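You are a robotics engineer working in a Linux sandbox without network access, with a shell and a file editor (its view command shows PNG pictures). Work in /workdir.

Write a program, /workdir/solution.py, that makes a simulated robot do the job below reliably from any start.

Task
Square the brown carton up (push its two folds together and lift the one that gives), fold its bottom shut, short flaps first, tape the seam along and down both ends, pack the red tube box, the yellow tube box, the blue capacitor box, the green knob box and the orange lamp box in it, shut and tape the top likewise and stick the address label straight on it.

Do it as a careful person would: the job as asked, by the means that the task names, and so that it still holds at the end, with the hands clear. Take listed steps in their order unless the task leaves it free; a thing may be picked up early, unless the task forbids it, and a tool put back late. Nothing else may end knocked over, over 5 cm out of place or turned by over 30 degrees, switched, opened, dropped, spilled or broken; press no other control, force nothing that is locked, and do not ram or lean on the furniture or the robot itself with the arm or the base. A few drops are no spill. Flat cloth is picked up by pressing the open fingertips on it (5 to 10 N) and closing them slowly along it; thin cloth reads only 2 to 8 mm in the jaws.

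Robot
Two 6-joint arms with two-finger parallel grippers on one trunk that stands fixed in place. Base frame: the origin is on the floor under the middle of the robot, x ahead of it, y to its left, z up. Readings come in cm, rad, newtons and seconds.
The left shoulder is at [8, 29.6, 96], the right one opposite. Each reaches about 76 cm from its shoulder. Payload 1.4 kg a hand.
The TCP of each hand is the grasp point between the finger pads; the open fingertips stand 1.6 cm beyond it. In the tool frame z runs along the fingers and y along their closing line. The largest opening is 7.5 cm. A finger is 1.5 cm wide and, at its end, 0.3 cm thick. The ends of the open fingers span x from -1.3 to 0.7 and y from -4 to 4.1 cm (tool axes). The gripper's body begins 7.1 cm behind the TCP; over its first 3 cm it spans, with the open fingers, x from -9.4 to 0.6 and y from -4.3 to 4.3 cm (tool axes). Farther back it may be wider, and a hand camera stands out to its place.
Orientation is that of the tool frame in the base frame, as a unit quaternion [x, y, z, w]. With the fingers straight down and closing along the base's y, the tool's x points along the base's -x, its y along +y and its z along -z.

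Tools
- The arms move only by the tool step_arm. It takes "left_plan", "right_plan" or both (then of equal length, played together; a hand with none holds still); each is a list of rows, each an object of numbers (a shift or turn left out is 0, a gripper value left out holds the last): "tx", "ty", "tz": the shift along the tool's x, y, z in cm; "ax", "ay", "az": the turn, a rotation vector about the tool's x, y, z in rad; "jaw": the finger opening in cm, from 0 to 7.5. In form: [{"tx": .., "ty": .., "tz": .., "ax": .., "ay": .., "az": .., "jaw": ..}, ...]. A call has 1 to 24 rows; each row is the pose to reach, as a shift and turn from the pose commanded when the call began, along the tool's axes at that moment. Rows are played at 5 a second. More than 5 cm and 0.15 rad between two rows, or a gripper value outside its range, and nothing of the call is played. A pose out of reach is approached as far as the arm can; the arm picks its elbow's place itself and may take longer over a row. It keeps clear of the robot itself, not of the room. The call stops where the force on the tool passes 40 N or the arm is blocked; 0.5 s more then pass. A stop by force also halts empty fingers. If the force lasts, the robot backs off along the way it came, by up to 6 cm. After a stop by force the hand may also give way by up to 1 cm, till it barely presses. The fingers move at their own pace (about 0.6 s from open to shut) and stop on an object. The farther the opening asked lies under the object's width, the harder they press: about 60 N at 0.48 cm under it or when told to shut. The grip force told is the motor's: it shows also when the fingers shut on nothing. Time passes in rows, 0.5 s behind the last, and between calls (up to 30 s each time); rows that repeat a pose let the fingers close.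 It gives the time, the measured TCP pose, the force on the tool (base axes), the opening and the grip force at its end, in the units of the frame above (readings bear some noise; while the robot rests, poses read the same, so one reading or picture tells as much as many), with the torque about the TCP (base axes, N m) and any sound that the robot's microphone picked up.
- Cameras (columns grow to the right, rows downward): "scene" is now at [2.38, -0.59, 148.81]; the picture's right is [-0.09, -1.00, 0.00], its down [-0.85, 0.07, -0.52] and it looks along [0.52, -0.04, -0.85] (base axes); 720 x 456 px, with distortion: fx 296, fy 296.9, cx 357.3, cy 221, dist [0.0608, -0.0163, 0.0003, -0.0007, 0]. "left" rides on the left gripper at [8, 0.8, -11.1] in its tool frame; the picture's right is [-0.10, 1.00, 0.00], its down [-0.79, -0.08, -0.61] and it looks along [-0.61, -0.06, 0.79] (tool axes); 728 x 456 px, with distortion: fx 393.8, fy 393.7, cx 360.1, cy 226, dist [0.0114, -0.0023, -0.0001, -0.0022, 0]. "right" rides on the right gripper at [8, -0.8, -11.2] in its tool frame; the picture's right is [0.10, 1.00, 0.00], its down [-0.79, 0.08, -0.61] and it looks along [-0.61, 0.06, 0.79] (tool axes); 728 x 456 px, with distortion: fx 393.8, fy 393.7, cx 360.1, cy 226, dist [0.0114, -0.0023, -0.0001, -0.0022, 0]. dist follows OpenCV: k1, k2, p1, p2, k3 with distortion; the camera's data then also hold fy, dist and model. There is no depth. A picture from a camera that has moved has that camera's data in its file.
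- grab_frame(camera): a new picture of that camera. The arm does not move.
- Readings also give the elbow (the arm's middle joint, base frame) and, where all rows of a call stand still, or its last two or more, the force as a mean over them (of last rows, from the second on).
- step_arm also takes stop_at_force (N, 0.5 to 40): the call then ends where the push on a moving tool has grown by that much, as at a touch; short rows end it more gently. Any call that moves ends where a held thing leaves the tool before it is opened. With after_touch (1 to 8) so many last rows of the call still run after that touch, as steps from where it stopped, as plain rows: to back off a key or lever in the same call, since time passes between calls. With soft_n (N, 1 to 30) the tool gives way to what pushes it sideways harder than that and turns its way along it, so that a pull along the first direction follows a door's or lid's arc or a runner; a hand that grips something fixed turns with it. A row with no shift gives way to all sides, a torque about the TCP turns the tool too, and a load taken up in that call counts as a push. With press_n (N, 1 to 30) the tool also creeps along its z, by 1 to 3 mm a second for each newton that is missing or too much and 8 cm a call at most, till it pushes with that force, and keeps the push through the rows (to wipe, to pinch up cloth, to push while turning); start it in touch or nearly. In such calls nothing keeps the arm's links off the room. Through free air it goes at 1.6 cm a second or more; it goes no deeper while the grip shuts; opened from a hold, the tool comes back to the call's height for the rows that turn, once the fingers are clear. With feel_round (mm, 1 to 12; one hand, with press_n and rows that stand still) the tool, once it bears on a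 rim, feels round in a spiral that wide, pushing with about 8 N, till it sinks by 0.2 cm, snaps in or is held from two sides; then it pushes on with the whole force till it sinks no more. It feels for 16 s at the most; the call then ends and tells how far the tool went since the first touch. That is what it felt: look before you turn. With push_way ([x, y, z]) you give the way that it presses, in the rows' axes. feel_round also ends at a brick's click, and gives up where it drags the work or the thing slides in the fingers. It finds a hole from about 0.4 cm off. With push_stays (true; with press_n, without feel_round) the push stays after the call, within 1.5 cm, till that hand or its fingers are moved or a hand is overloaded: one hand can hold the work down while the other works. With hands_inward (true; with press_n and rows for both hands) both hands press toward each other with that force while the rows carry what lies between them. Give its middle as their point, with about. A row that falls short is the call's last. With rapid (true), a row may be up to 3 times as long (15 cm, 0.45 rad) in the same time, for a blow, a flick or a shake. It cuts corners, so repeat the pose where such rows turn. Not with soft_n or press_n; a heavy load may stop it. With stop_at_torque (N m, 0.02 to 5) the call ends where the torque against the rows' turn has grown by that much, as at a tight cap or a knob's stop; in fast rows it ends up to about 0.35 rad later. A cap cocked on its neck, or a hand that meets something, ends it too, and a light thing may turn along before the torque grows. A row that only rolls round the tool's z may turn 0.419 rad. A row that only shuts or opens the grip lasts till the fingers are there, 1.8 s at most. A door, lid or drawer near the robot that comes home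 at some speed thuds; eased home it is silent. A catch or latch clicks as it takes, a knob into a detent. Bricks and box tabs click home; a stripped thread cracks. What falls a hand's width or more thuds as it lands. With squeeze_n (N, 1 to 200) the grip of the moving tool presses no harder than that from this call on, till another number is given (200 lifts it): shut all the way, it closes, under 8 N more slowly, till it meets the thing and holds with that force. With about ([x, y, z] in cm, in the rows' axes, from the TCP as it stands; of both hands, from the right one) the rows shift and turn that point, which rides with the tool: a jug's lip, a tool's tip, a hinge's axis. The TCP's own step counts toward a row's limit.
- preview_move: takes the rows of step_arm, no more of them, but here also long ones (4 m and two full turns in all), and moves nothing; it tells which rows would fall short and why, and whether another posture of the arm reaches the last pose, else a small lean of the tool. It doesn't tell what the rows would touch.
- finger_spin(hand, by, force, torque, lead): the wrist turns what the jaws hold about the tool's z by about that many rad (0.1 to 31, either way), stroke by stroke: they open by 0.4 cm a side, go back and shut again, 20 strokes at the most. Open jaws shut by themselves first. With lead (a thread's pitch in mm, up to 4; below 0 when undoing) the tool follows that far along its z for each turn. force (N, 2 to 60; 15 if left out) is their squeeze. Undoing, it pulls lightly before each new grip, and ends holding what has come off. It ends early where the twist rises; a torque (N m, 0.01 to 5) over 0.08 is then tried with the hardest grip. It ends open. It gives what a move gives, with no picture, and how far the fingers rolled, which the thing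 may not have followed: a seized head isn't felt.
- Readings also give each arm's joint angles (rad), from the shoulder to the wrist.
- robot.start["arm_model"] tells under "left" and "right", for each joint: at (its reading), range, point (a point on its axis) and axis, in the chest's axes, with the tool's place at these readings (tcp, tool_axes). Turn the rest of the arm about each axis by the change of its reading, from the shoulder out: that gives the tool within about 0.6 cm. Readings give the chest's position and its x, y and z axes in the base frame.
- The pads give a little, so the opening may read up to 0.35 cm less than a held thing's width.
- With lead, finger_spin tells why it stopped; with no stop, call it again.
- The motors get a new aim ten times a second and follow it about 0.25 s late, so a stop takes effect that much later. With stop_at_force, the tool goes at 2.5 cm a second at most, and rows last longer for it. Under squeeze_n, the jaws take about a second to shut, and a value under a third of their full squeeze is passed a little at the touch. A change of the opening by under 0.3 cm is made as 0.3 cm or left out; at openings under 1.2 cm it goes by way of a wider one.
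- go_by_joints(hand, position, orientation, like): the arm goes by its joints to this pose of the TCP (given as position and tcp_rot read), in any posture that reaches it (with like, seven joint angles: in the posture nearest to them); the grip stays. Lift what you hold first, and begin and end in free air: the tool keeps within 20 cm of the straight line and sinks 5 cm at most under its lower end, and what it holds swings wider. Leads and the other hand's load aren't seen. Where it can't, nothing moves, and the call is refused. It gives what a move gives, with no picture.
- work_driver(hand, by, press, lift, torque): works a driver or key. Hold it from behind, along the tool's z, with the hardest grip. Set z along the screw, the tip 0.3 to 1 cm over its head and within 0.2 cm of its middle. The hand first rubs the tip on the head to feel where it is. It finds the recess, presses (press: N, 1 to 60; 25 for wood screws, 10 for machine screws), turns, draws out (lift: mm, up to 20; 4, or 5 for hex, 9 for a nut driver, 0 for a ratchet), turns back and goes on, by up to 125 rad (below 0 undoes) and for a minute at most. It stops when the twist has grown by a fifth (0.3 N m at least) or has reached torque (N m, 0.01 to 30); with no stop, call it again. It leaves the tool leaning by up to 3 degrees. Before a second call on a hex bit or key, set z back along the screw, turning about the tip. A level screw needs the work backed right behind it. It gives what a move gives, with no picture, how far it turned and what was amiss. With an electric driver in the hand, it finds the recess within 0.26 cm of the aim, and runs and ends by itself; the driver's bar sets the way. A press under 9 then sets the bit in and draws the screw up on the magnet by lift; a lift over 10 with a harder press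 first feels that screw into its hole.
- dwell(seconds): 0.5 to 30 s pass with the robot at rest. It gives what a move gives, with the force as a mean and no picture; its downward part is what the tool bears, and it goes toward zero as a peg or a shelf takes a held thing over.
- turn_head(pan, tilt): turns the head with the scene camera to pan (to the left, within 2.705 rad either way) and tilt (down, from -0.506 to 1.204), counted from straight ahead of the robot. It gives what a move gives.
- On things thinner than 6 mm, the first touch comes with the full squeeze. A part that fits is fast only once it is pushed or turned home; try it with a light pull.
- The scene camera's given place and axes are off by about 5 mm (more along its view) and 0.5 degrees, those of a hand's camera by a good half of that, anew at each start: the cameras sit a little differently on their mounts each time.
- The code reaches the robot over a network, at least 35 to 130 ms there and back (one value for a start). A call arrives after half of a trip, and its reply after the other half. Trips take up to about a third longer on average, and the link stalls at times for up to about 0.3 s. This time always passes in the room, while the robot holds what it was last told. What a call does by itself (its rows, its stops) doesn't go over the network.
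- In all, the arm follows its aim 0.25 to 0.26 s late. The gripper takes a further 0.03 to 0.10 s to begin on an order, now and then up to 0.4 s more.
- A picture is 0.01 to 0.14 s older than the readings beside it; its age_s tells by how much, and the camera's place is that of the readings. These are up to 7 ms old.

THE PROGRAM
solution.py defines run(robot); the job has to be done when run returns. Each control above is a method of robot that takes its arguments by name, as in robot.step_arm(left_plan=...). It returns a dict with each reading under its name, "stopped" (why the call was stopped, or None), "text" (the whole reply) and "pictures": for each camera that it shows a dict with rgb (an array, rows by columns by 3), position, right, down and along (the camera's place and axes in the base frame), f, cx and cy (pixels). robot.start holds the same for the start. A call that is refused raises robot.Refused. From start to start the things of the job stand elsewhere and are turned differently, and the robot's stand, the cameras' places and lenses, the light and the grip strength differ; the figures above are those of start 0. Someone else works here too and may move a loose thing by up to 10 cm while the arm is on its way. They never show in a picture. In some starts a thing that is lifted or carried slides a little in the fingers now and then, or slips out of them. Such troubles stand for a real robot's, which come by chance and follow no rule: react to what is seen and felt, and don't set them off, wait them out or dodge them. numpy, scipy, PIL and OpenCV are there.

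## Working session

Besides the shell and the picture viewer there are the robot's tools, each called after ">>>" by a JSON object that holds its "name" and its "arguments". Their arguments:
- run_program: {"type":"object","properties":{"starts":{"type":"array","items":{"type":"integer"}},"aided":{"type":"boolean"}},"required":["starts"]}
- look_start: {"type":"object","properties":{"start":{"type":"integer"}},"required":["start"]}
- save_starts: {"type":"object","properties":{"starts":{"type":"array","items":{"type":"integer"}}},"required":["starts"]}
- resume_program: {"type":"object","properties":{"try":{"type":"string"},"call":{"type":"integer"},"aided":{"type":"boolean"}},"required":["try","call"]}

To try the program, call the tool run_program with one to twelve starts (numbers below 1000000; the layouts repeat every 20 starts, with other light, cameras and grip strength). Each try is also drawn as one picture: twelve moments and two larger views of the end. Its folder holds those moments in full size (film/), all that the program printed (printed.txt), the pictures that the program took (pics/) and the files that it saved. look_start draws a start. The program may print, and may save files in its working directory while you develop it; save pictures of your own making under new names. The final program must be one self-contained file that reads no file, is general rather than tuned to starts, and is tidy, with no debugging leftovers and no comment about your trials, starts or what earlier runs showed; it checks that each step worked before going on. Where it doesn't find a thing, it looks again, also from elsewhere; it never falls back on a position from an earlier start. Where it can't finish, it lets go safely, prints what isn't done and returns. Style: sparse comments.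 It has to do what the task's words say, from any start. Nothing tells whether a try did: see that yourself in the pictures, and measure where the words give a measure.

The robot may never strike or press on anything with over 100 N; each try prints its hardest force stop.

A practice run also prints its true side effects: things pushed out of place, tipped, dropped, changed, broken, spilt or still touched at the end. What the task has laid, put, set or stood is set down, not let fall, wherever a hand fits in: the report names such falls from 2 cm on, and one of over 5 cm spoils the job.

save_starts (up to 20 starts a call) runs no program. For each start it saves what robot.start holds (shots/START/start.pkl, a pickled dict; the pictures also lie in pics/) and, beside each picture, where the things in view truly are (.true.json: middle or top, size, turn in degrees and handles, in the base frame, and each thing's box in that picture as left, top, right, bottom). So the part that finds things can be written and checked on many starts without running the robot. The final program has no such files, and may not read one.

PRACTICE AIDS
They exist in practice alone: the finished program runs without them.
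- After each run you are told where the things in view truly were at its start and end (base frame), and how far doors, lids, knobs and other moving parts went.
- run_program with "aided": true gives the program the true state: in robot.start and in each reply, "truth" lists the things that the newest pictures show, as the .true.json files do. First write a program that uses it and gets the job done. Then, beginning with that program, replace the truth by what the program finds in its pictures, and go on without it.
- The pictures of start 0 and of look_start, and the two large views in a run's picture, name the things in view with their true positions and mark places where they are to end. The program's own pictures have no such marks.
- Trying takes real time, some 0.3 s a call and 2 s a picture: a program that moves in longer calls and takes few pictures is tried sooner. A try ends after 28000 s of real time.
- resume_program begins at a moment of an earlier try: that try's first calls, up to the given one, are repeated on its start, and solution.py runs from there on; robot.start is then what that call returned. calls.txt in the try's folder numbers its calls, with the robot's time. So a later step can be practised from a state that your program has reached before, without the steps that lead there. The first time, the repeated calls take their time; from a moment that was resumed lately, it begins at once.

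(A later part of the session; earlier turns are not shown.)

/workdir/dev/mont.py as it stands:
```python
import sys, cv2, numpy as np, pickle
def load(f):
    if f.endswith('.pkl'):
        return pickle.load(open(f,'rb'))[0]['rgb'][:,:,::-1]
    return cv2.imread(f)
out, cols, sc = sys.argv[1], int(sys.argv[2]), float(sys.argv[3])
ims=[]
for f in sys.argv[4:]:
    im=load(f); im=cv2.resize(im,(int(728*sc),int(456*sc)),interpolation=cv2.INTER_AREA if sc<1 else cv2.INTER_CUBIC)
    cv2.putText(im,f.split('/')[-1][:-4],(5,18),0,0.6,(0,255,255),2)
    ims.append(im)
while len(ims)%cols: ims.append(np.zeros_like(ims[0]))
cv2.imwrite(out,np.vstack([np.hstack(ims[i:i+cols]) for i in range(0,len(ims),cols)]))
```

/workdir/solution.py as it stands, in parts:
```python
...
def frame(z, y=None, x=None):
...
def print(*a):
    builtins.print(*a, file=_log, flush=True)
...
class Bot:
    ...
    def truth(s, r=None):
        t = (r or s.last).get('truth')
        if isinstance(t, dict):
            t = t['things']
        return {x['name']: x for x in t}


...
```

View /workdir/tmp/a.png

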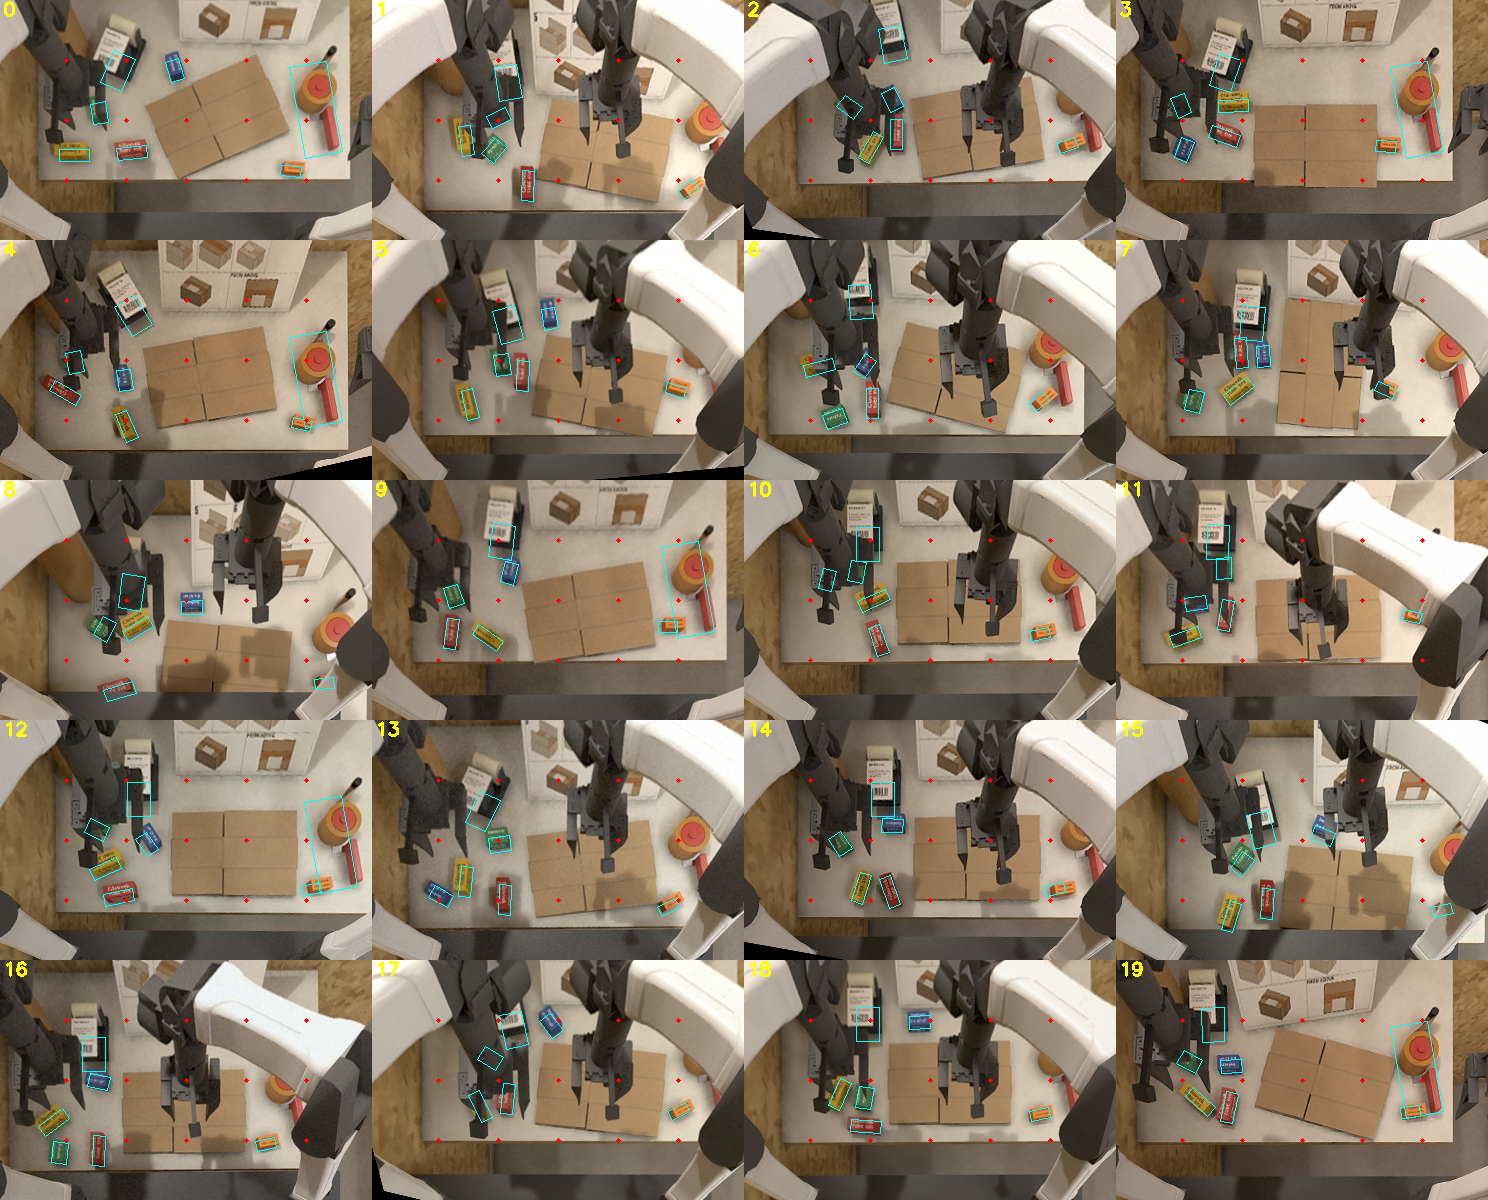

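```bash
mkdir -p /workdir/src; cd /workdir/src; cat > a_geom.py <<'E'
import cv2
import numpy as np
from scipy.ndimage import map_coordinates
from scipy.optimize import least_squares
from scipy.spatial.transform import Rotation

X, Y, Z = np.eye(3)
DOWN = np.diag([-1.0, 1.0, -1.0])
TIP = 1.6


class Failed(Exception):
    pass


def vec(*v):
    return np.array(v, float)


def unit(v):
    return np.asarray(v, float) / np.linalg.norm(v)


def turn(v):
    return Rotation.from_rotvec(v).as_matrix()


def rotvec(R):
    return Rotation.from_matrix(R).as_rotvec()


def rx(deg):
    c, s = np.cos(np.radians(deg)), np.sin(np.radians(deg))
    return np.array([[1, 0, 0], [0, c, -s], [0, s, c]])


def ry(deg):
    c, s = np.cos(np.radians(deg)), np.sin(np.radians(deg))
    return np.array([[c, 0, s], [0, 1, 0], [-s, 0, c]])


def rz(deg):
    c, s = np.cos(np.radians(deg)), np.sin(np.radians(deg))
    return np.array([[c, -s, 0], [s, c, 0], [0, 0, 1]])


def axes(z, x=None, y=None):
    """Frame with this z and the nearest x or y."""
    z = unit(z)
    if x is not None:
        y = unit(np.cross(z, x))
    x = unit(np.cross(y, z))
    return np.column_stack([x, np.cross(z, x), z])


def wrap(deg, period=360):
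    return (deg + period / 2) % period - period / 2


def tip(point, R):
    """Tool pose that puts the fingertips at a point."""
    return np.asarray(point, float) - TIP * R[:, 2], R


def between(a, b, cm, rad):
    """Poses from a (left out) to b in steps of at most cm and rad."""
    v = rotvec(b[1] @ a[1].T)
    n = int(max(1, np.ceil(np.linalg.norm(b[0] - a[0]) / cm), np.ceil(np.linalg.norm(v) / rad)))
    return [(a[0] + (b[0] - a[0]) * k / n, turn(v * k / n) @ a[1]) for k in range(1, n + 1)]
E
cat > b_arm.py <<'E'


# ---------------------------------------------------------------- arms

UPPER, FORE, BEND, WRIST = 26.4, 25.225, 0.2404, 7.38
HAND = vec(4.4, 0, 16.68)
LIMITS = np.array([[-2.58, 3.01], [-1.53, 2.05], [0.45, 3.05], [-1.535, 1.535], [0.04, 3.10], [-2.059, 2.059]])
FRICTION = np.radians([0.38, 1.35, 1.0, 1.15, 1.25, 1.15])
DROOP = np.radians([0, -0.15, -0.2, 0, 0, 0])
STIFFNESS = vec(80, 80, 80, 10, 10, 10)
HOME = vec(-0.35, 0.0, 1.75, 1.2, 1.57, -0.35)


class Arm:
    """Joint angles are as read; poses are true ones, that is, corrected by self.offset."""

    def __init__(self, side):
        self.side = side
        self.sign = -1 if side == 'left' else 1
        self.base = vec(6, -30 * self.sign, 96)
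        self.offset = np.zeros(6)
        self.trim = np.zeros(6)
        self.way = np.zeros(6)
        self.load = None

    def chain(self, q):
        s, d = self.sign, np.degrees(q)
        R1 = rz(s * d[0])
        shoulder = self.base + 2 * R1[:, 0]
        elbow = shoulder + UPPER * R1 @ ry(d[1])[:, 2]
        pitch = elbow + FORE * R1 @ ry(d[1] + d[2] - np.degrees(BEND))[:, 2]
        R4 = R1 @ ry(d[1] + d[2] + d[3])
        wrist = pitch + WRIST * R4[:, 2]
        R = R4 @ rx(s * (d[4] - 90)) @ rz(s * d[5])
        points = np.array([self.base, shoulder, elbow, pitch, wrist, wrist])
        spins = np.array([s * Z, R1[:, 1], R1[:, 1], R1[:, 1], s * R4[:, 0], s * R[:, 2]])
        return wrist + R @ HAND, R, points, spins

    def pose(self, q=None):
        return self.chain((self.q if q is None else q) + self.offset)[:2]

    def solve(self, P, R):
        """Joints for a pose and their least distance from a limit (negative: out of reach)."""
        s = self.sign
        w = P - R @ HAND - self.base
        yaw = np.arctan2(w[1], w[0])
        M = rz(-np.degrees(yaw)) @ R
        lean = np.arctan2(M[0, 2], M[2, 2])
        r, h = np.hypot(w[0], w[1]) - 2 - WRIST * np.sin(lean), w[2] - WRIST * np.cos(lean)
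        c = (r * r + h * h - UPPER ** 2 - FORE ** 2) / (2 * UPPER * FORE)
        bend = np.arccos(np.clip(c, -1, 1))
        q2 = np.arctan2(r, h) - np.arctan2(FORE * np.sin(bend), UPPER + FORE * np.cos(bend))
        q4 = wrap(lean - q2 - bend - BEND, 2 * np.pi)
        q = vec(s * yaw, q2, bend + BEND, q4, np.pi / 2 - s * np.arcsin(np.clip(M[1, 2], -1, 1)),
                s * np.arctan2(M[1, 0], M[1, 1])) - self.offset
        return q, min((q - LIMITS[:, 0]).min(), (LIMITS[:, 1] - q).min()) - max(0, c - 1)

    def joints(self, P, R):
        q, room = self.solve(P, R)
        if room < 0:
            raise Failed(f'the {self.side} hand cannot reach {np.round(P)}')
        return q

    def yielding(self, q, force, point):
        """How far the joints give while the tool exerts a force at a point of its own frame."""
        P, R, points, spins = self.chain(q + self.offset)
        return (np.cross(P + R @ point - points, force) * spins).sum(1) / 100 / STIFFNESS

    def command(self, q):
        """Motor aim that brings the joints to q against friction and load."""
        step = q - self.goal
        self.way = np.where(np.abs(step) > 5e-4, np.sign(step), self.way)
        self.goal = q
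        aim = q + FRICTION * self.way + DROOP + self.trim
        if self.load is not None:
            aim = aim + self.yielding(q, *self.load)
        return np.clip(aim, LIMITS[:, 0] - vec(0, 0, 0.1, 0, 0, 0), LIMITS[:, 1])

    def read(self, reply):
        k = self.side + '_'
        self.q = np.delete(reply[k + 'joint angles'], 2)
        self.force = np.array(reply[k + 'contact_force'])
        self.width = reply[k + 'grip_width']

    def rest(self):
        self.aim, self.goal = self.q.copy(), self.q.copy()
        self.way, self.trim = np.zeros(6), np.zeros(6)

    @property
    def target(self):
        return self.pose(self.goal)

    @property
    def tip(self):
        P, R = self.pose()
        return P + TIP * R[:, 2]


class Body:
    def __init__(self, robot):
        self.robot = robot
        self.left, self.right = self.arms = Arm('left'), Arm('right')
        self.note(robot.start)
        for arm in self.arms:
            arm.rest()

    def note(self, reply):
        for arm in self.arms:
            arm.read(reply)
        return reply

    def drive(self, aims, jaws=None, **options):
        """Plays lists of motor aims; gives the reason of a stop, if any."""
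        n = max(map(len, aims.values()))
        rows = {arm: [arm.aim] for arm in aims}
        for k in range(n):
            ends = {arm: (rows[arm][-1], a[min(k, len(a) - 1)]) for arm, a in aims.items()}
            parts = 1
            for arm, (a, b) in ends.items():
                (P0, R0), (P1, R1) = arm.chain(a)[:2], arm.chain(b)[:2]
                parts = max(parts, int(np.linalg.norm(P1 - P0) / 4.7) + 1,
                            int(np.linalg.norm(rotvec(R0.T @ R1)) / 0.143) + 1)
            for arm, (a, b) in ends.items():
                rows[arm] += [a + (b - a) * (i + 1) / parts for i in range(parts)]
        for first in range(1, len(next(iter(rows.values()))), 24):
            plans = {}
            for arm, qs in rows.items():
                P0, R0 = arm.chain(arm.aim)[:2]
                plan = plans[arm.side + '_plan'] = []
                for q in qs[first:first + 24]:
                    P, R = arm.chain(q)[:2]
                    values = np.r_[R0.T @ (P - P0), rotvec(R0.T @ R)].tolist()
                    plan.append(dict(zip(('tx', 'ty', 'tz', 'ax', 'ay', 'az'), values)))
                    if jaws and arm in jaws:
                        plan[-1]['jaw'] = float(jaws[arm])
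                    arm.aim = q
            stopped = self.note(self.robot.step_arm(**plans, **options))['stopped']
            if stopped:
                for arm in aims:
                    arm.rest()
                return stopped

    def follow(self, paths, jaws=None, **options):
        """Moves the hands through lists of poses, one pose a row."""
        joints = {arm: [arm.joints(*pose) for pose in path] for arm, path in paths.items()}
        return self.drive({arm: [arm.command(q) for q in qs] for arm, qs in joints.items()}, jaws, **options)

    def move(self, arm, *poses, speed=2.5, jaw=None, **options):
        """Straight lines through the poses, at about speed cm a row."""
        path = [arm.target]
        for pose in poses:
            path += between(path[-1], pose, speed, min(0.12, 0.06 * speed))
        return self.follow({arm: path[1:]}, None if jaw is None else {arm: jaw}, **options)

    def shift(self, arm, by, **options):
        P, R = arm.target
        return self.move(arm, (P + by, R), **options)

    def swing(self, goals, jaws=None):
        """Moves arms to joint goals along straight lines in joint space."""
        n = int(max(np.abs(q - arm.goal) @ vec(12, 11, 9, 7, 6, 6) for arm, q in goals.items())) + 1
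        return self.drive({arm: [arm.command(q) for q in np.linspace(arm.goal, goal, n + 1)[1:]]
                           for arm, goal in goals.items()}, jaws)

    def settle(self, *arms, rounds=2):
        """Removes what is left of the joints' lag, in free air."""
        for _ in range(rounds):
            aims = {}
            for arm in arms:
                miss = arm.goal - arm.q
                off = np.abs(miss) > np.radians([0.08, 0.12, 0.12, 0.25, 0.3, 0.6])
                if off.any():
                    arm.trim = arm.trim + miss * off
                    arm.way = np.where(off, np.sign(miss), arm.way)
                    aims[arm] = [arm.command(arm.goal)]
            if aims:
                self.drive(aims)

    def jaw(self, arm, opening, **options):
        return self.drive({arm: [arm.aim]}, {arm: opening}, **options)

    def jump(self, arm, q):
        """Goes by joints, which also fixes the commanded pose absolutely."""
        P, R = arm.chain(q)[:2]
        self.note(self.robot.go_by_joints(hand=arm.side, position=P.tolist(), like=np.insert(q, 2, 0).tolist(),
                                          orientation=Rotation.from_matrix(R).as_quat().tolist()))
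        arm.rest()
        arm.aim = q.copy()
E
cat > ../dev/devlib.py <<'E'


# ---- dev helpers
import pickle, builtins
np.set_printoptions(precision=2, suppress=True, linewidth=170)
_log = open('log.txt', 'w')
def log(*a):
    builtins.print(*a, file=_log, flush=True)
class Spy:
    def __init__(s, robot, n=0):
        s.r, s.n, s.start, s.Refused = robot, n, robot.start, robot.Refused
        s.truth = {}; s.last = robot.start; s.eat(robot.start)
    def eat(s, r):
        t = r.get('truth')
        if t:
            t = t['things'] if isinstance(t, dict) else t
            s.seen = {x['name']: x for x in t}; s.truth.update(s.seen)
    def __getattr__(s, k):
        def f(**kw):
            r = getattr(s.r, k)(**kw); s.n += 1; s.eat(r); s.last = r
            if r.get('stopped'): log('#%d STOP' % s.n, k, r['stopped'])
            if 'sound' in r.get('text', '') or 'heard' in r.get('text', ''): log('#%d' % s.n, [l for l in r['text'].split('\n') if 'sound' in l or 'heard' in l])
            return r
        return f
def show(b, *arms, tag=''):
    for a in arms:
        P, R = a.pose(); P1, R1 = a.target
        log('#%d' % b.robot.n, tag, a.side[0].upper(), 'tip', a.tip.round(1), 'err', (a.tip - P1 - TIP * R1[:, 2]).round(1), np.degrees(rotvec(R @ R1.T)).round(0), 'f', a.force.round(0), 'w %.2f' % a.width)
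def pic(b, cam, name=None):
    r = b.robot.grab_frame(camera=cam); p = r['pictures'][cam]
    if name: pickle.dump((p, r.get('truth'), {a.side: (a.q, a.offset, a.width) for a in b.arms}), open(name + '.pkl', 'wb'))
    return p
def angles(b, tag=''):
    t = b.robot.seen; c = t.get('brown carton')
    log('  ', tag, 'CARTON', c and (c['centre'], c['yaw'], c['tilt']), ' '.join('%s=%.1f' % (''.join(w[0] for w in n.split()[2:]), x['now']) for n, x in sorted(t.items()) if 'now' in x))
OFF10 = {'left': np.radians([1.2, -1.1, 1.7, -3.3, 1.8, 0.3]), 'right': np.radians([-0.45, 1.1, -1.3, 2.1, 1.1, 4.8])}
def snap(b, name, **extra):
    st = {a.side: {k: v for k, v in a.__dict__.items()} for a in b.arms}
    pickle.dump((b.robot.n, st, extra), open('snap_%s.pkl' % name, 'wb')); log('SNAP', name, 'call', b.robot.n)
def begin(robot):
    if SNAP:
        import base64
        n, st, extra = pickle.loads(base64.b64decode(SNAP))
        b = Body.__new__(Body); b.robot = Spy(robot, n); b.left, b.right = b.arms = Arm('left'), Arm('right')
        for a in b.arms: a.__dict__.update(st[a.side])
        b.extra = extra
        return b
    b = Body(Spy(robot))
    for a in b.arms:
        a.offset = OFF10[a.side]; b.jump(a, HOME)
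    return b
E
cat > ../dev/mk.sh <<'E'
#!/bin/bash
# mk.sh exp.py [snapfile]
cd /workdir; { cat src/a_*.py src/b_*.py dev/devlib.py; if [ -n "$2" ]; then echo "SNAP='$(base64 -w0 $2)'"; else echo SNAP=None; fi; cat dev/$1; } > solution.py; python3 -m py_compile solution.py
E
cat > ../dev/env.py <<'E'
import glob,pickle,sys
for f in sorted(glob.glob('/workdir/src/[ab]_*.py')): exec(open(f).read())
np.set_printoptions(precision=2, suppress=True, linewidth=170)
L,R=Arm('left'),Arm('right')
def lastrun(): return sorted(glob.glob('/workdir/runs/*'))[-1]
def ld(n,d=None): return pickle.load(open(f'{d or lastrun()}/{n}.pkl','rb'))
E
cd ..; python3 - <<'E'
exec(open('/workdir/dev/env.py').read())
rec=pickle.load(open('runs/009_start10/rec.pkl','rb'))[:-1]
E=[]
for r in rec:
    a=L if r[0]=='left' else R
    P,Q=a.pose(r[2]); q,room=a.solve(P,Q)
    E.append(np.r_[P-r[3],np.degrees(rotvec(Q@r[4].T)),np.abs(q-r[2]).max()])
E=np.array(E); print(E.mean(0),E.std(0),np.abs(E).max(0))
print(L.pose(HOME),R.pose(HOME))
E
```

```text
[ 0.   -0.   -0.02 -0.01  0.01  0.    0.  ] [0.02 0.04 0.03 0.06 0.06 0.08 0.  ] [0.05 0.09 0.1  0.15 0.13 0.25 0.  ]
(array([31.51, 40.9 , 99.53]), array([[-0.98, -0.01,  0.18],
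       [ 0.01,  1.  ,  0.06],
       [-0.18,  0.06, -0.98]])) (array([ 31.51, -40.9 ,  99.53]), array([[-0.98,  0.01,  0.18],
       [-0.01,  1.  , -0.06],
       [-0.18, -0.06, -0.98]]))
```

```bash
cd /workdir; python3 - <<'E'
s=open('src/b_arm.py').read()
s=s.replace("arm.trim = arm.trim + miss * off\n","arm.trim = arm.trim + miss * off * np.where(miss * arm.way < 0, 0.5, 1)\n")
open('src/b_arm.py','w').write(s)
E
cat > dev/e8.py <<'E'
def ramp(b, loads, n=8):
    aims = {a: [] for a in loads}
    for a, F in loads.items():
        F0 = a.load[0] if a.load else np.zeros(3)
        for k in range(1, n + 1):
            a.load = (F0 + (np.array(F) - F0) * k / n, vec(0, 0, TIP))
            aims[a].append(a.command(a.goal))
    return b.drive(aims)

def run(robot):
    b = begin(robot); L, R = b.arms
    log(b.robot.last['text'])
    A, C = vec(47, 11.3, 74), vec(47, -29.7, 74)
    RL, RR = rx(-35) @ ry(-15) @ DOWN, rx(50) @ ry(-15) @ DOWN
    b.swing({L: L.joints(*tip(A + [0, 1.2, 10], rx(-15) @ ry(-15) @ DOWN)), R: R.joints(*tip(C + [0, -2, 10], RR))}, {L: 0, R: 0})
    show(b, L, R, tag='swing'); b.settle(L, R); show(b, L, R, tag='settled')
    b.move(L, tip(A + [0, 1.2, 1.5], rx(-15) @ ry(-15) @ DOWN)); b.shift(L, vec(0, 8, 0)); b.shift(L, vec(0, -6, 3)); show(b, L)
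    b.move(L, tip(A + [0, 1.5, 2], RL)); b.move(R, tip(C + [0, -1.5, 2], RR)); show(b, L, R); b.settle(L, R); show(b, L, R)
    for a in (L, R):
        for i in range(4):
            b.shift(a, vec(0, 0, -0.7), speed=0.4); show(b, a, tag='down')
    zl, zr = L.tip[2], R.tip[2]
    pic(b, 'left', 'l0'); pic(b, 'right', 'r0')
    b.move(L, tip([47, 11.3, zl - 0.3], RL), speed=0.4); show(b, L)
    b.move(R, tip([47, -31, zr + 0.55], RR), speed=0.4); b.settle(R); show(b, R)
    b.move(R, tip([47, -29.7, zr + 0.55], RR), speed=0.4); show(b, L, R)
    pic(b, 'left', 'l1'); pic(b, 'right', 'r1'); angles(b)
    ramp(b, {L: [0, -6, -6], R: [0, 6, 0]}); show(b, L, R, tag='6N')
    b.shift(R, vec(0, 0, 2), speed=0.4); show(b, L, R); pic(b, 'scene', 's6'); angles(b)
    for F in (12, 18, 24):
        ramp(b, {L: [0, -F, -F * 0.6], R: [0, F, 0]}); show(b, L, R, tag='%dN' % F); pic(b, 'right', 'r%d' % F); pic(b, 'scene'); angles(b)
        if b.robot.truth['brown carton left wall']['now'] > 4: break
    b.shift(R, vec(0, 0, -2), speed=0.4)
    ramp(b, {L: [0, 0, 0], R: [0, 0, 0]}); L.load = R.load = None
    b.shift(L, vec(0, 2, 8)); b.shift(R, vec(0, -2, 8)); pic(b, 'scene', 's9'); angles(b)
    log(b.robot.last['text'])
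E
dev/mk.sh e8.py; python3 - <<'E'
exec(open('/workdir/dev/env.py').read())
A, C = vec(47, 11.3, 74), vec(47, -29.7, 74)
RL, RR = rx(-35) @ ry(-15) @ DOWN, rx(50) @ ry(-15) @ DOWN
print(L.solve(*tip(A,RL)),L.solve(*tip(A+[0,1,10],rx(-15) @ ry(-15) @ DOWN)),R.solve(*tip(C,RR)))
E
```

```text
(array([0.19, 0.8 , 1.83, 0.09, 1.05, 0.39]), np.float64(1.0139972103920285)) (array([0.31, 0.58, 1.59, 0.64, 1.41, 0.37]), np.float64(0.8989579058497641)) (array([-0.33,  1.  ,  1.55,  0.59,  0.67, -0.21]), np.float64(0.6298730488597106))
```

>>> {"name": "run_program", "arguments": {"starts": [10], "aided": true}}

```text
start 10: the program ran to its end; ended at 50 s after 47 calls; force stops 0; side effects: none; picture: runs/010_start10/film.png
truly, at the start (base frame, cm): brown carton middle [49.0, -0.7, 74.2], turned -90.0 degrees; red tube box middle [36.5, 17.1, 76.0], turned -71.0 degrees; brown carton inside top [44.5, -0.7, 82.8], turned -90.0 degrees; yellow tube box middle [49.8, 18.7, 76.0], turned -156.0 degrees; blue capacitor box middle [56.7, 34.2, 75.5], turned 75.0 degrees; green knob box middle [59.4, 24.4, 75.6], turned -100.0 degrees; orange lamp box middle [38.5, -36.7, 75.5], turned -170.0 degrees; address label middle [68.5, 20.8, 81.5], turned -90.0 degrees; brown carton back bottom flap middle [39.6, -17.7, 75.2], turned to 0.0 degrees (shut 90.0, open 0.0); brown carton front bottom flap middle [39.6, -0.7, 74.2], turned to 0.0 degrees (shut 90.0, open 0.0); brown carton left bottom flap middle [40.0, 2.8, 74.9], turned to 0.0 degrees (shut 90.0, open 0.0); brown carton back wall middle [49.0, -17.7, 75.2], turned to 178.0 degrees (shut 90.0, open 0.0); brown carton left wall middle [49.0, 2.8, 74.9], turned to 2.0 degrees (shut 90.0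, open 0.0); brown carton back top flap middle [58.4, -17.7, 75.2], turned to 0.0 degrees (shut 90.0, open 0.0); brown carton left top flap middle [58.0, 2.8, 74.9], turned to 0.0 degrees (shut 90.0, open 0.0); brown carton front top flap middle [58.4, -0.7, 74.2], turned to 0.0 degrees (shut 90.0, open 0.0)
truly, at the end (base frame, cm): brown carton middle [49.6, -0.9, 74.2], turned -92.0 degrees; red tube box middle [36.5, 17.1, 76.0], turned -71.0 degrees; brown carton inside top [45.1, -0.8, 82.8], turned -92.0 degrees; yellow tube box middle [51.2, 20.1, 76.0], turned -162.0 degrees; blue capacitor box middle [56.7, 34.2, 75.5], turned 75.0 degrees; green knob box middle [59.4, 24.4, 75.6], turned -100.0 degrees; orange lamp box middle [38.5, -36.7, 75.5], turned -170.0 degrees; address label middle [68.5, 20.8, 81.5], turned -90.0 degrees; brown carton left wall middle [49.7, 2.6, 74.9], turned to 2.0 degrees (shut 90.0, open 0.0); brown carton right wall middle [49.0, -21.4, 74.5], turned to 2.0 degrees (shut 90.0, open 0.0); brown carton left bottom flap middle [40.7, 2.8, 74.9], turned to 0.0 degrees (shut 90.0, open 0.0); red tape gun middle [54.6, -43.5, 76.9], turned 9.0 degrees; brown carton back wall middle [49.1, -17.9, 75.2], turned to 178.0 degrees (shut 90.0, open 0.0); brown carton right top flap middle [58.0, -21.6, 74.5], turned to -0.0 degrees (shut 90.0, open 0.0); brown carton front bottom flap middle [40.2, -0.7, 74.2], turned to 0.0 degrees (shut 90.0, open 0.0); brown carton back bottom flap middle [39.8, -17.6, 75.2], turned to 0.0 degrees (shut 90.0, open 0.0)
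truly, parts that move: brown carton back bottom flap turns from 90 (shut) to 0 (open) degrees: 0 at the start, 0 to 0 on the way, 0 at the end; brown carton front bottom flap turns from 90 (shut) to 0 (open) degrees: 0 at the start, 0 to 0 on the way, 0 at the end; brown carton left bottom flap turns from 90 (shut) to 0 (open) degrees: 0 at the start, 0 to 0 on the way, 0 at the end; brown carton back wall turns from 90 (shut) to 0 (open) degrees: 178 at the start, 178 to 178 on the way, 178 at the end; brown carton left wall turns from 90 (shut) to 0 (open) degrees: 2 at the start, 2 to 2 on the way, 2 at the end; brown carton back top flap turns from 90 (shut) to 0 (open) degrees: 0 at the start, 0 to 0 on the way, 0 at the end; brown carton left top flap turns from 90 (shut) to 0 (open) degrees: 0 at the start, 0 to 0 on the way, 0 at the end; brown carton front top flap turns from 90 (shut) to 0 (open) degrees: 0 at the start, 0 to 0 on the way, 0 at the end
```

```bash
cd /workdir; cat $(ls -d runs/* | tail -1)/log.txt | cut -c1-260
```

```text
time_s: 2.6
left_position: [31.55, 40.98, 99.76]
left_tcp_rot: [-0.005, 0.996, 0.035, 0.087]
left_contact_force: [3.0, 1.1, 3.7]
left_moment: [0.02, 0.06, 0.08]
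left_grip_width: 7.51
left_finger_force: 0.0
left_joint angles: [-0.349, 0.007, 0.0, 1.737, 1.21, 1.578, -0.34]
left_elbow: [8.0, 30.7, 122.38]
right_position: [31.58, -40.81, 99.59]
right_tcp_rot: [0.022, 0.996, -0.033, 0.084]
right_contact_force: [4.1, -1.2, 2.0]
right_moment: [-0.02, 0.09, -0.06]
right_grip_width: 7.51
right_finger_force: 0.0
right_joint angles: [-0.346, 0.014, 0.0, 1.735, 1.213, 1.58, -0.304]
right_elbow: [8.21, -30.8, 122.4]
chest position: [-0.0, -0.01, 96.0]
chest axes: [[1.0, -0.0001, 0.0], [0.0001, 1.0, 0.0], [0.0, 0.0, 1.0]]
head pan, tilt: [-0.248, 1.087]
#4 swing L tip [46.9 12.4 83.9] err [-0.1 -0.1 -0.1] [-0.  0. -0.] f [-10.   4.  -1.] w 0.00
#4 swing R tip [ 47.1 -31.8  83.9] err [ 0.1 -0.1 -0.1] [-1. -1.  0.] f [-6.  6.  0.] w 0.00
#6 settled L tip [47.  12.6 84.1] err [-0.   0.1  0.1] [-0.  0.  0.] f [-1. -0.  2.] w 0.00
#6 settled R tip [ 47.  -31.7  83.9] err [-0.   0.  -0.1] [ 0.  0. -0.] f [ 2. -0.  3.] w 0.00
#9  L tip [47.1 14.5 78.5] err [ 0.1 -0.  -0. ] [ 0. -0. -0.] f [-1.  0. -3.] w 0.00
#11  L tip [46.9 12.8 75.9] err [-0.1 -0.  -0.1] [-0.  0.  0.] f [ 1. -1.  2.] w 0.00
#11  R tip [ 46.9 -31.1  76.2] err [-0.1  0.1  0.2] [ 1.  1. -1.] f [ 1. -2.  2.] w 0.00
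#13  L tip [47.1 12.8 76. ] err [ 0.1  0.  -0. ] [0. 0. 0.] f [ 4. -2. -3.] w 0.00
#13  R tip [ 46.7 -31.3  75.8] err [-0.3 -0.1 -0.2] [-1. -0.  0.] f [ 1. -2.  5.] w 0.00
#14 down L tip [47.  13.1 75.1] err [ 0.   0.3 -0.2] [1. 0. 1.] f [ 0. -1.  2.] w 0.00
#15 down L tip [47.1 13.  74.6] err [0.1 0.2 0. ] [0. 0. 1.] f [ 1. -1.  4.] w 0.00
#16 down L tip [47.5 12.9 74.5] err [0.5 0.1 0.6] [ 0. -1.  1.] f [-2. -0.  8.] w 0.00
#17 down L tip [47.8 12.8 74.5] err [ 0.8 -0.   1.3] [-0. -2.  1.] f [-2.  0.  9.] w 0.00
#18 down R tip [ 47.2 -31.4  75.6] err [ 0.2 -0.2  0.3] [-1. -1.  1.] f [-7.  4.  4.] w 0.00
#19 down R tip [ 47.4 -31.5  75.5] err [ 0.4 -0.3  0.9] [-1. -1.  1.] f [-8.  3.  7.] w 0.00
#20 down R tip [ 47.7 -31.5  75.5] err [ 0.7 -0.3  1.6] [-1. -2.  1.] f [-10.   2.   9.] w 0.00
#21 down R tip [ 48.2 -31.6  75.4] err [ 1.2 -0.4  2.2] [-0. -3.  1.] f [-9.  3. 12.] w 0.00
#24  L tip [47.2 11.5 74.5] err [0.2 0.2 0.2] [0. 0. 1.] f [-2.  2. -2.] w 0.00
#27  R tip [ 46.8 -31.   75.8] err [-0.2 -0.  -0.1] [-0.  1. -0.] f [ 5. -4. -2.] w 0.00
#28  L tip [47.3 11.5 74.6] err [0.3 0.2 0.4] [0. 0. 1.] f [-1.  1. -3.] w 0.00
#28  R tip [ 46.8 -29.8  75.7] err [-0.2 -0.1 -0.2] [-0.  1. -0.] f [ 7. -6. -3.] w 0.00
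    CARTON ([49.0, -0.7, 74.2], -90.0, 0) bbf=0.0 bw=178.0 fbf=0.0 lbf=0.0 ltf=0.0 lw=2.0 rbf=-0.0 rw=2.0
#31 6N L tip [46.5 10.4 74.5] err [-0.5 -0.9  0.3] [ 0.  1. -1.] f [-2.  1.  0.] w 0.00
#31 6N R tip [ 46.5 -28.   76.1] err [-0.5  1.7  0.2] [2. 2. 1.] f [ 6. -4. -3.] w 0.00
#32  L tip [46.5 10.3 74.5] err [-0.5 -1.   0.3] [ 0.  1. -1.] f [-1.  1.  1.] w 0.00
#32  R tip [ 45.8 -27.6  78.2] err [-1.2  2.1  0.2] [3. 4. 1.] f [-2. -1. -4.] w 0.00
    CARTON ([48.8, -1.4, 74.2], -89.0, 0) bbf=0.0 bw=178.0 fbf=0.0 lbf=0.0 ltf=0.0 lw=2.0 rbf=-0.0 rw=2.0
#34 12N L tip [45.3  8.1 75.1] err [-1.7 -3.2  0.9] [-3.  2. -3.] f [-3.  2.  2.] w 0.00
#34 12N R tip [ 45.4 -25.6  79.6] err [-1.6  4.1  1.7] [7. 6. 2.] f [-2. -0. -3.] w 0.00
    CARTON ([48.4, -2.8, 74.2], -86.0, 0) bbf=0.0 bw=178.0 fbf=0.0 lbf=0.0 ltf=0.0 lw=2.0 rbf=-0.0 rw=2.0
#37 18N L tip [44.2  6.2 75.7] err [-2.8 -5.1  1.5] [-6.  3. -6.] f [-3.  1.  3.] w 0.00
#37 18N R tip [ 44.8 -23.6  81. ] err [-2.2  6.1  3.1] [12.  8.  3.] f [-1. -2. -2.] w 0.00
    CARTON ([48.4, -2.8, 74.2], -86.0, 0) bbf=0.0 bw=178.0 fbf=0.0 lbf=0.0 ltf=0.0 lw=2.0 rbf=-0.0 rw=2.0
#40 24N L tip [42.8  4.6 75.4] err [-4.2 -6.7  1.2] [-8.  5. -8.] f [-2.  2.  3.] w 0.00
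#40 24N R tip [ 44.2 -21.5  82.3] err [-2.8  8.2  4.4] [16. 10.  4.] f [ 2. -4. -2.] w 0.00
    CARTON ([48.4, -2.8, 74.2], -86.0, 0) bbf=0.0 btf=0.0 bw=178.0 fbf=0.0 ftf=0.0 lbf=0.0 ltf=0.0 lw=2.0
    CARTON ([49.6, -0.9, 74.2], -92.0, 0) bbf=0.0 btf=0.0 bw=178.0 fbf=0.0 lbf=0.0 ltf=0.0 lw=2.0
taken
```

```bash
cd /workdir; d=runs/010_start10; python3 dev/mont.py tmp/a.png 2 1 $d/l0.pkl $d/r0.pkl $d/l1.pkl $d/film/07*.png
```

```text
(no output)
```

View /workdir/tmp/a.png

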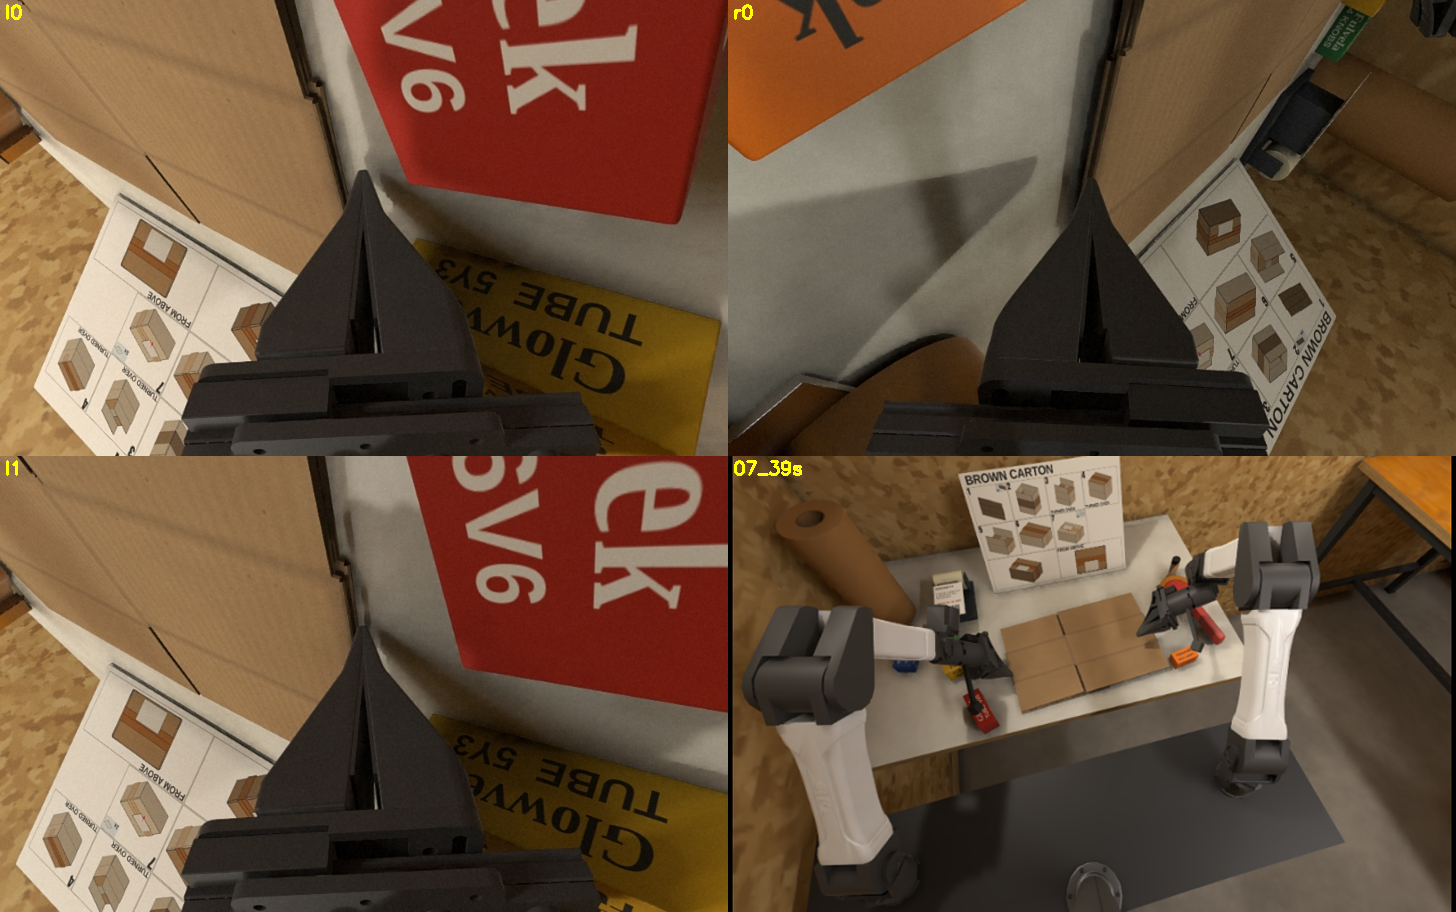

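```bash
cd /workdir; cat >> dev/devlib.py <<'E'
def ramp(b, loads, n=8):
    aims = {a: [] for a in loads}
    for a, F in loads.items():
        F0 = a.load[0] if a.load else np.zeros(3)
        for k in range(1, n + 1):
            a.load = (F0 + (np.array(F) - F0) * k / n, vec(0, 0, TIP))
            aims[a].append(a.command(a.goal))
    return b.drive(aims)
def cframe(b):
    c = b.robot.truth['brown carton']
    return vec(c['centre'][0], c['centre'][1], 74), rz(c['yaw'] + 90)
E
cat > dev/e9.py <<'E'
def run(robot):
    b = begin(robot); L, R = b.arms
    Q = ry(-12) @ DOWN
    if not SNAP:
        b.swing({L: L.joints(*tip([49, 12.5, 86], Q)), R: R.joints(*tip([40, -30, 90], Q))}, {L: 0, R: 0})
        for x in (49, 36.5):
            b.move(L, tip([x, 12.2, 84], Q), tip([x, 12.2, 76], Q), tip([x, 26, 76], Q), tip([x, 25, 84], Q))
        b.move(L, tip([40, 25, 92], Q), jaw=7.5)
        b.move(R, tip([47, -10, 82], Q), jaw=7.5); b.move(R, tip([47, -10, 74.3], Q), speed=1); show(b, R)
        b.move(R, tip([42, -5, 74.3], Q), speed=1); show(b, R)
        b.move(R, tip([42, -5, 82], Q), tip([38, -28, 90], Q), jaw=0); b.jaw(L, 0)
        pic(b, 'scene', 's0'); angles(b)
        snap(b, 'clear', truth=b.robot.truth)
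    else:
        b.robot.truth = b.extra['truth']
    O, W = cframe(b)
    A, C = O + W @ [0, 12, 0], O + W @ [0, -29, 0]
    RL, RR = rx(-35) @ ry(-10) @ DOWN, rx(38) @ ry(-10) @ DOWN
    b.swing({L: L.joints(*tip(A + [0, 1.5, 8], RL)), R: R.joints(*tip(C + [0, -1.5, 8], RR))})
    b.move(L, tip(A + [0, 1.5, 1.5], RL)); b.move(R, tip(C + [0, -1.5, 1.5], RR)); b.settle(L, R); show(b, L, R)
    for a in (L, R):
        for i in range(2):
            b.shift(a, vec(0, 0, -1), speed=0.4); show(b, a, tag='down')
    zl, zr = L.tip[2], R.tip[2]
    b.move(L, tip([A[0], A[1] + 0.2, zl - 0.3], RL), speed=0.4); show(b, L)
    b.move(R, tip([C[0], C[1] - 1.5, zr + 0.6], RR), speed=0.4); b.settle(R); show(b, R)
    b.move(R, tip([C[0], C[1], zr + 0.6], RR), speed=0.4); show(b, L, R)
    pic(b, 'left', 'l1'); pic(b, 'right', 'r1'); angles(b)
    ramp(b, {L: [0, -6, -6], R: [0, 6, 0]}); show(b, L, R, tag='6N')
    b.shift(R, vec(0, 0, 2), speed=0.4); show(b, L, R); pic(b, 'right', 'r6'); pic(b, 'scene', 's6'); angles(b)
    for F in (12, 18, 24):
        ramp(b, {L: [0, -F, -F * 0.6], R: [0, F, 0]}); show(b, L, R, tag='%dN' % F); pic(b, 'right', 'r%d' % F); pic(b, 'left', 'l%d' % F); pic(b, 'scene'); angles(b)
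        if b.robot.truth['brown carton left wall']['now'] > 4: break
    b.shift(R, vec(0, 0, -2), speed=0.4)
    ramp(b, {L: [0, 0, 0], R: [0, 0, 0]}); L.load = R.load = None
    b.shift(L, vec(0, 2, 8)); b.shift(R, vec(0, -2, 8)); pic(b, 'scene', 's9'); angles(b)
E
dev/mk.sh e9.py; cat > dev/lg.sh <<'E'
#!/bin/bash
cd /workdir; cat $(ls -d runs/* | tail -1)/log.txt | cut -c1-220
E
chmod +x dev/lg.sh
```

```text
(no output)
```

>>> {"name": "run_program", "arguments": {"starts": [10], "aided": true}}

```text
start 10: the program ran to its end; ended at 62 s after 42 calls; force stops 0; side effects: none; picture: runs/011_start10/film.png
truly, at the start (base frame, cm): brown carton middle [49.0, -0.7, 74.2], turned -90.0 degrees; red tube box middle [36.5, 17.1, 76.0], turned -71.0 degrees; brown carton inside top [44.5, -0.7, 82.8], turned -90.0 degrees; yellow tube box middle [49.8, 18.7, 76.0], turned -156.0 degrees; blue capacitor box middle [56.7, 34.2, 75.5], turned 75.0 degrees; green knob box middle [59.4, 24.4, 75.6], turned -100.0 degrees; orange lamp box middle [38.5, -36.7, 75.5], turned -170.0 degrees; address label middle [68.5, 20.8, 81.5], turned -90.0 degrees; brown carton back bottom flap middle [39.6, -17.7, 75.2], turned to 0.0 degrees (shut 90.0, open 0.0); brown carton front bottom flap middle [39.6, -0.7, 74.2], turned to 0.0 degrees (shut 90.0, open 0.0); brown carton left bottom flap middle [40.0, 2.8, 74.9], turned to 0.0 degrees (shut 90.0, open 0.0); brown carton back wall middle [49.0, -17.7, 75.2], turned to 178.0 degrees (shut 90.0, open 0.0); brown carton left wall middle [49.0, 2.8, 74.9], turned to 2.0 degrees (shut 90.0, open 0.0); brown carton back top flap middle [58.4, -17.7, 75.2], turned to 0.0 degrees (shut 90.0, open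 0.0); brown carton left top flap middle [58.0, 2.8, 74.9], turned to 0.0 degrees (shut 90.0, open 0.0); brown carton front top flap middle [58.4, -0.7, 74.2], turned to 0.0 degrees (shut 90.0, open 0.0)
truly, at the end (base frame, cm): brown carton middle [47.2, 2.0, 74.2], turned -89.0 degrees; red tube box middle [36.6, 27.8, 76.0], turned -92.0 degrees; brown carton inside top [42.7, 2.0, 82.8], turned -89.0 degrees; yellow tube box middle [52.5, 25.0, 76.0], turned -161.0 degrees; blue capacitor box middle [56.7, 34.2, 75.5], turned 75.0 degrees; green knob box middle [59.4, 24.4, 75.6], turned -100.0 degrees; orange lamp box middle [38.5, -36.7, 75.5], turned -170.0 degrees; address label middle [68.5, 20.8, 81.5], turned -90.0 degrees; brown carton left wall middle [47.1, 5.6, 74.9], turned to 2.0 degrees (shut 90.0, open 0.0); brown carton right wall middle [47.6, -18.5, 74.5], turned to 2.0 degrees (shut 90.0, open 0.0); brown carton left bottom flap middle [38.1, 5.4, 74.9], turned to 0.0 degrees (shut 90.0, open 0.0); red tape gun middle [53.4, -43.4, 76.9], turned 10.0 degrees; brown carton left top flap middle [56.1, 5.7, 74.9], turned to 0.0 degrees (shut 90.0, open 0.0); brown carton back wall middle [47.5, -14.9, 75.2], turned to 178.0 degrees (shut 90.0, open 0.0); brown carton right top flap middle [56.5, -18.3, 74.5], turned to -0.0 degrees (shut 90.0, open 0.0); brown carton front bottom flap middle [37.8, 1.9, 74.2], turned to 0.0 degrees (shut 90.0, open 0.0)
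truly, parts that move: brown carton back bottom flap turns from 90 (shut) to 0 (open) degrees: 0 at the start, 0 to 0 on the way, 0 at the end; brown carton front bottom flap turns from 90 (shut) to 0 (open) degrees: 0 at the start, 0 to 0 on the way, 0 at the end; brown carton left bottom flap turns from 90 (shut) to 0 (open) degrees: 0 at the start, 0 to 0 on the way, 0 at the end; brown carton back wall turns from 90 (shut) to 0 (open) degrees: 178 at the start, 170.4 to 178 on the way, 178 at the end; brown carton left wall turns from 90 (shut) to 0 (open) degrees: 2 at the start, 2 to 9.6 on the way, 2 at the end; brown carton back top flap turns from 90 (shut) to 0 (open) degrees: 0 at the start, 0 to 0 on the way, 0 at the end; brown carton left top flap turns from 90 (shut) to 0 (open) degrees: 0 at the start, 0 to 0 on the way, 0 at the end; brown carton front top flap turns from 90 (shut) to 0 (open) degrees: 0 at the start, 0 to 0 on the way, 0 at the end
```

```bash
cd /workdir; dev/lg.sh; d=$(ls -d runs/* | tail -1); tail -3 $d/calls.txt; python3 dev/mont.py tmp/a.png 3 0.7 $d/[lr]1.pkl $d/r6.pkl $d/[lr]12.pkl $d/s6.pkl
```

```text
#9  R tip [47.  -9.9 75.2] err [-0.   0.1  0.9] [-1. -0. -1.] f [-0. -0.  6.] w 7.47
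#10  R tip [44.1 -5.3 75.4] err [ 2.1 -0.3  1.1] [-0. -4. -1.] f [8. 3. 2.] w 7.47
    CARTON ([47.2, 1.4, 74.2], -90.0, 0) bbf=0.0 btf=0.0 bw=178.0 fbf=0.0 lbf=0.0 ltf=0.0 lw=2.0
SNAP clear call 13
#18  L tip [47.  14.9 75.4] err [-0.2 -0.  -0.1] [0. 1. 0.] f [ 9.  0. -2.] w 0.00
#18  R tip [ 47.1 -29.2  75.5] err [-0.1 -0.1 -0. ] [-0.  1. -1.] f [ 7. -2. -2.] w 0.00
#19 down L tip [47.3 14.7 75. ] err [ 0.1 -0.2  0.5] [-0. -0.  0.] f [ 0. -0.  4.] w 0.00
#20 down L tip [47.3 14.8 74.3] err [ 0.1 -0.1  0.8] [-1. -0.  0.] f [-1.  1.  4.] w 0.00
#21 down R tip [ 47.  -29.3  74.3] err [-0.2 -0.2 -0.2] [-1.  1. -1.] f [-3.  1.  3.] w 0.00
#22 down R tip [ 47.1 -29.2  74. ] err [-0.1 -0.1  0.5] [-0.  1. -1.] f [-4.  1.  6.] w 0.00
#23  L tip [47.6 13.8 74.4] err [0.4 0.2 0.4] [ 0. -1.  0.] f [-3.  1. -1.] w 0.00
#26  R tip [ 47.4 -29.1  74.6] err [ 0.2 -0.  -0. ] [ 0. -1.  1.] f [ 9. -3. -4.] w 0.00
#27  L tip [47.7 13.5 74.5] err [ 0.5 -0.1  0.5] [ 0. -1.  0.] f [-2.  1. -0.] w 0.00
#27  R tip [ 47.5 -27.7  74.7] err [ 0.3 -0.1  0.1] [ 0. -1. -0.] f [ 8. -5. -4.] w 0.00
    CARTON ([47.2, 1.8, 74.2], -90.0, 0) btf=0.0 bw=178.0 fbf=0.0 lbf=0.0 ltf=0.0 lw=2.0 rbf=-0.0 rw=2.0
#30 6N L tip [47.6 13.5 74.4] err [ 0.4 -0.1  0.5] [ 1. -1.  0.] f [0. 5. 2.] w 0.00
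#30 6N R tip [ 47.4 -27.3  74.7] err [0.2 0.3 0.1] [ 1. -1. -0.] f [  8. -10.  -3.] w 0.00
#31  L tip [47.6 13.5 74.5] err [ 0.4 -0.1  0.5] [ 1. -1.  0.] f [1. 7. 3.] w 0.00
#31  R tip [ 47.3 -27.2  76.7] err [0.1 0.4 0.1] [ 1.  0. -0.] f [-0. -5. -5.] w 0.00
    CARTON ([47.2, 1.9, 74.7], -90.0, 3) bw=178.0 fbf=0.0 ftf=0.0 lbf=0.0 ltf=0.0 lw=2.0 rbf=-0.0 rw=2.0
#34 12N L tip [47.5 13.3 74.5] err [ 0.3 -0.3  0.5] [ 0. -1.  0.] f [ 0. 12.  3.] w 0.00
#34 12N R tip [ 47.3 -26.9  77.1] err [0.1 0.7 0.5] [ 1.  0. -0.] f [ -0. -11.  -4.] w 0.00
    CARTON ([47.3, 1.8, 74.2], -90.0, 0) btf=0.0 bw=170.4 fbf=0.0 lbf=0.0 ltf=0.0 lw=9.6 rbf=-0.0 rw=9.6
    CARTON ([47.2, 2.0, 74.2], -89.0, 0) bw=178.0 fbf=0.0 lbf=0.0 ltf=0.0 lw=2.0 rbf=-0.0 rw=2.0
40 60.5 s step_arm
41 62.1 s step_arm
42 62.1 s grab_frame
```

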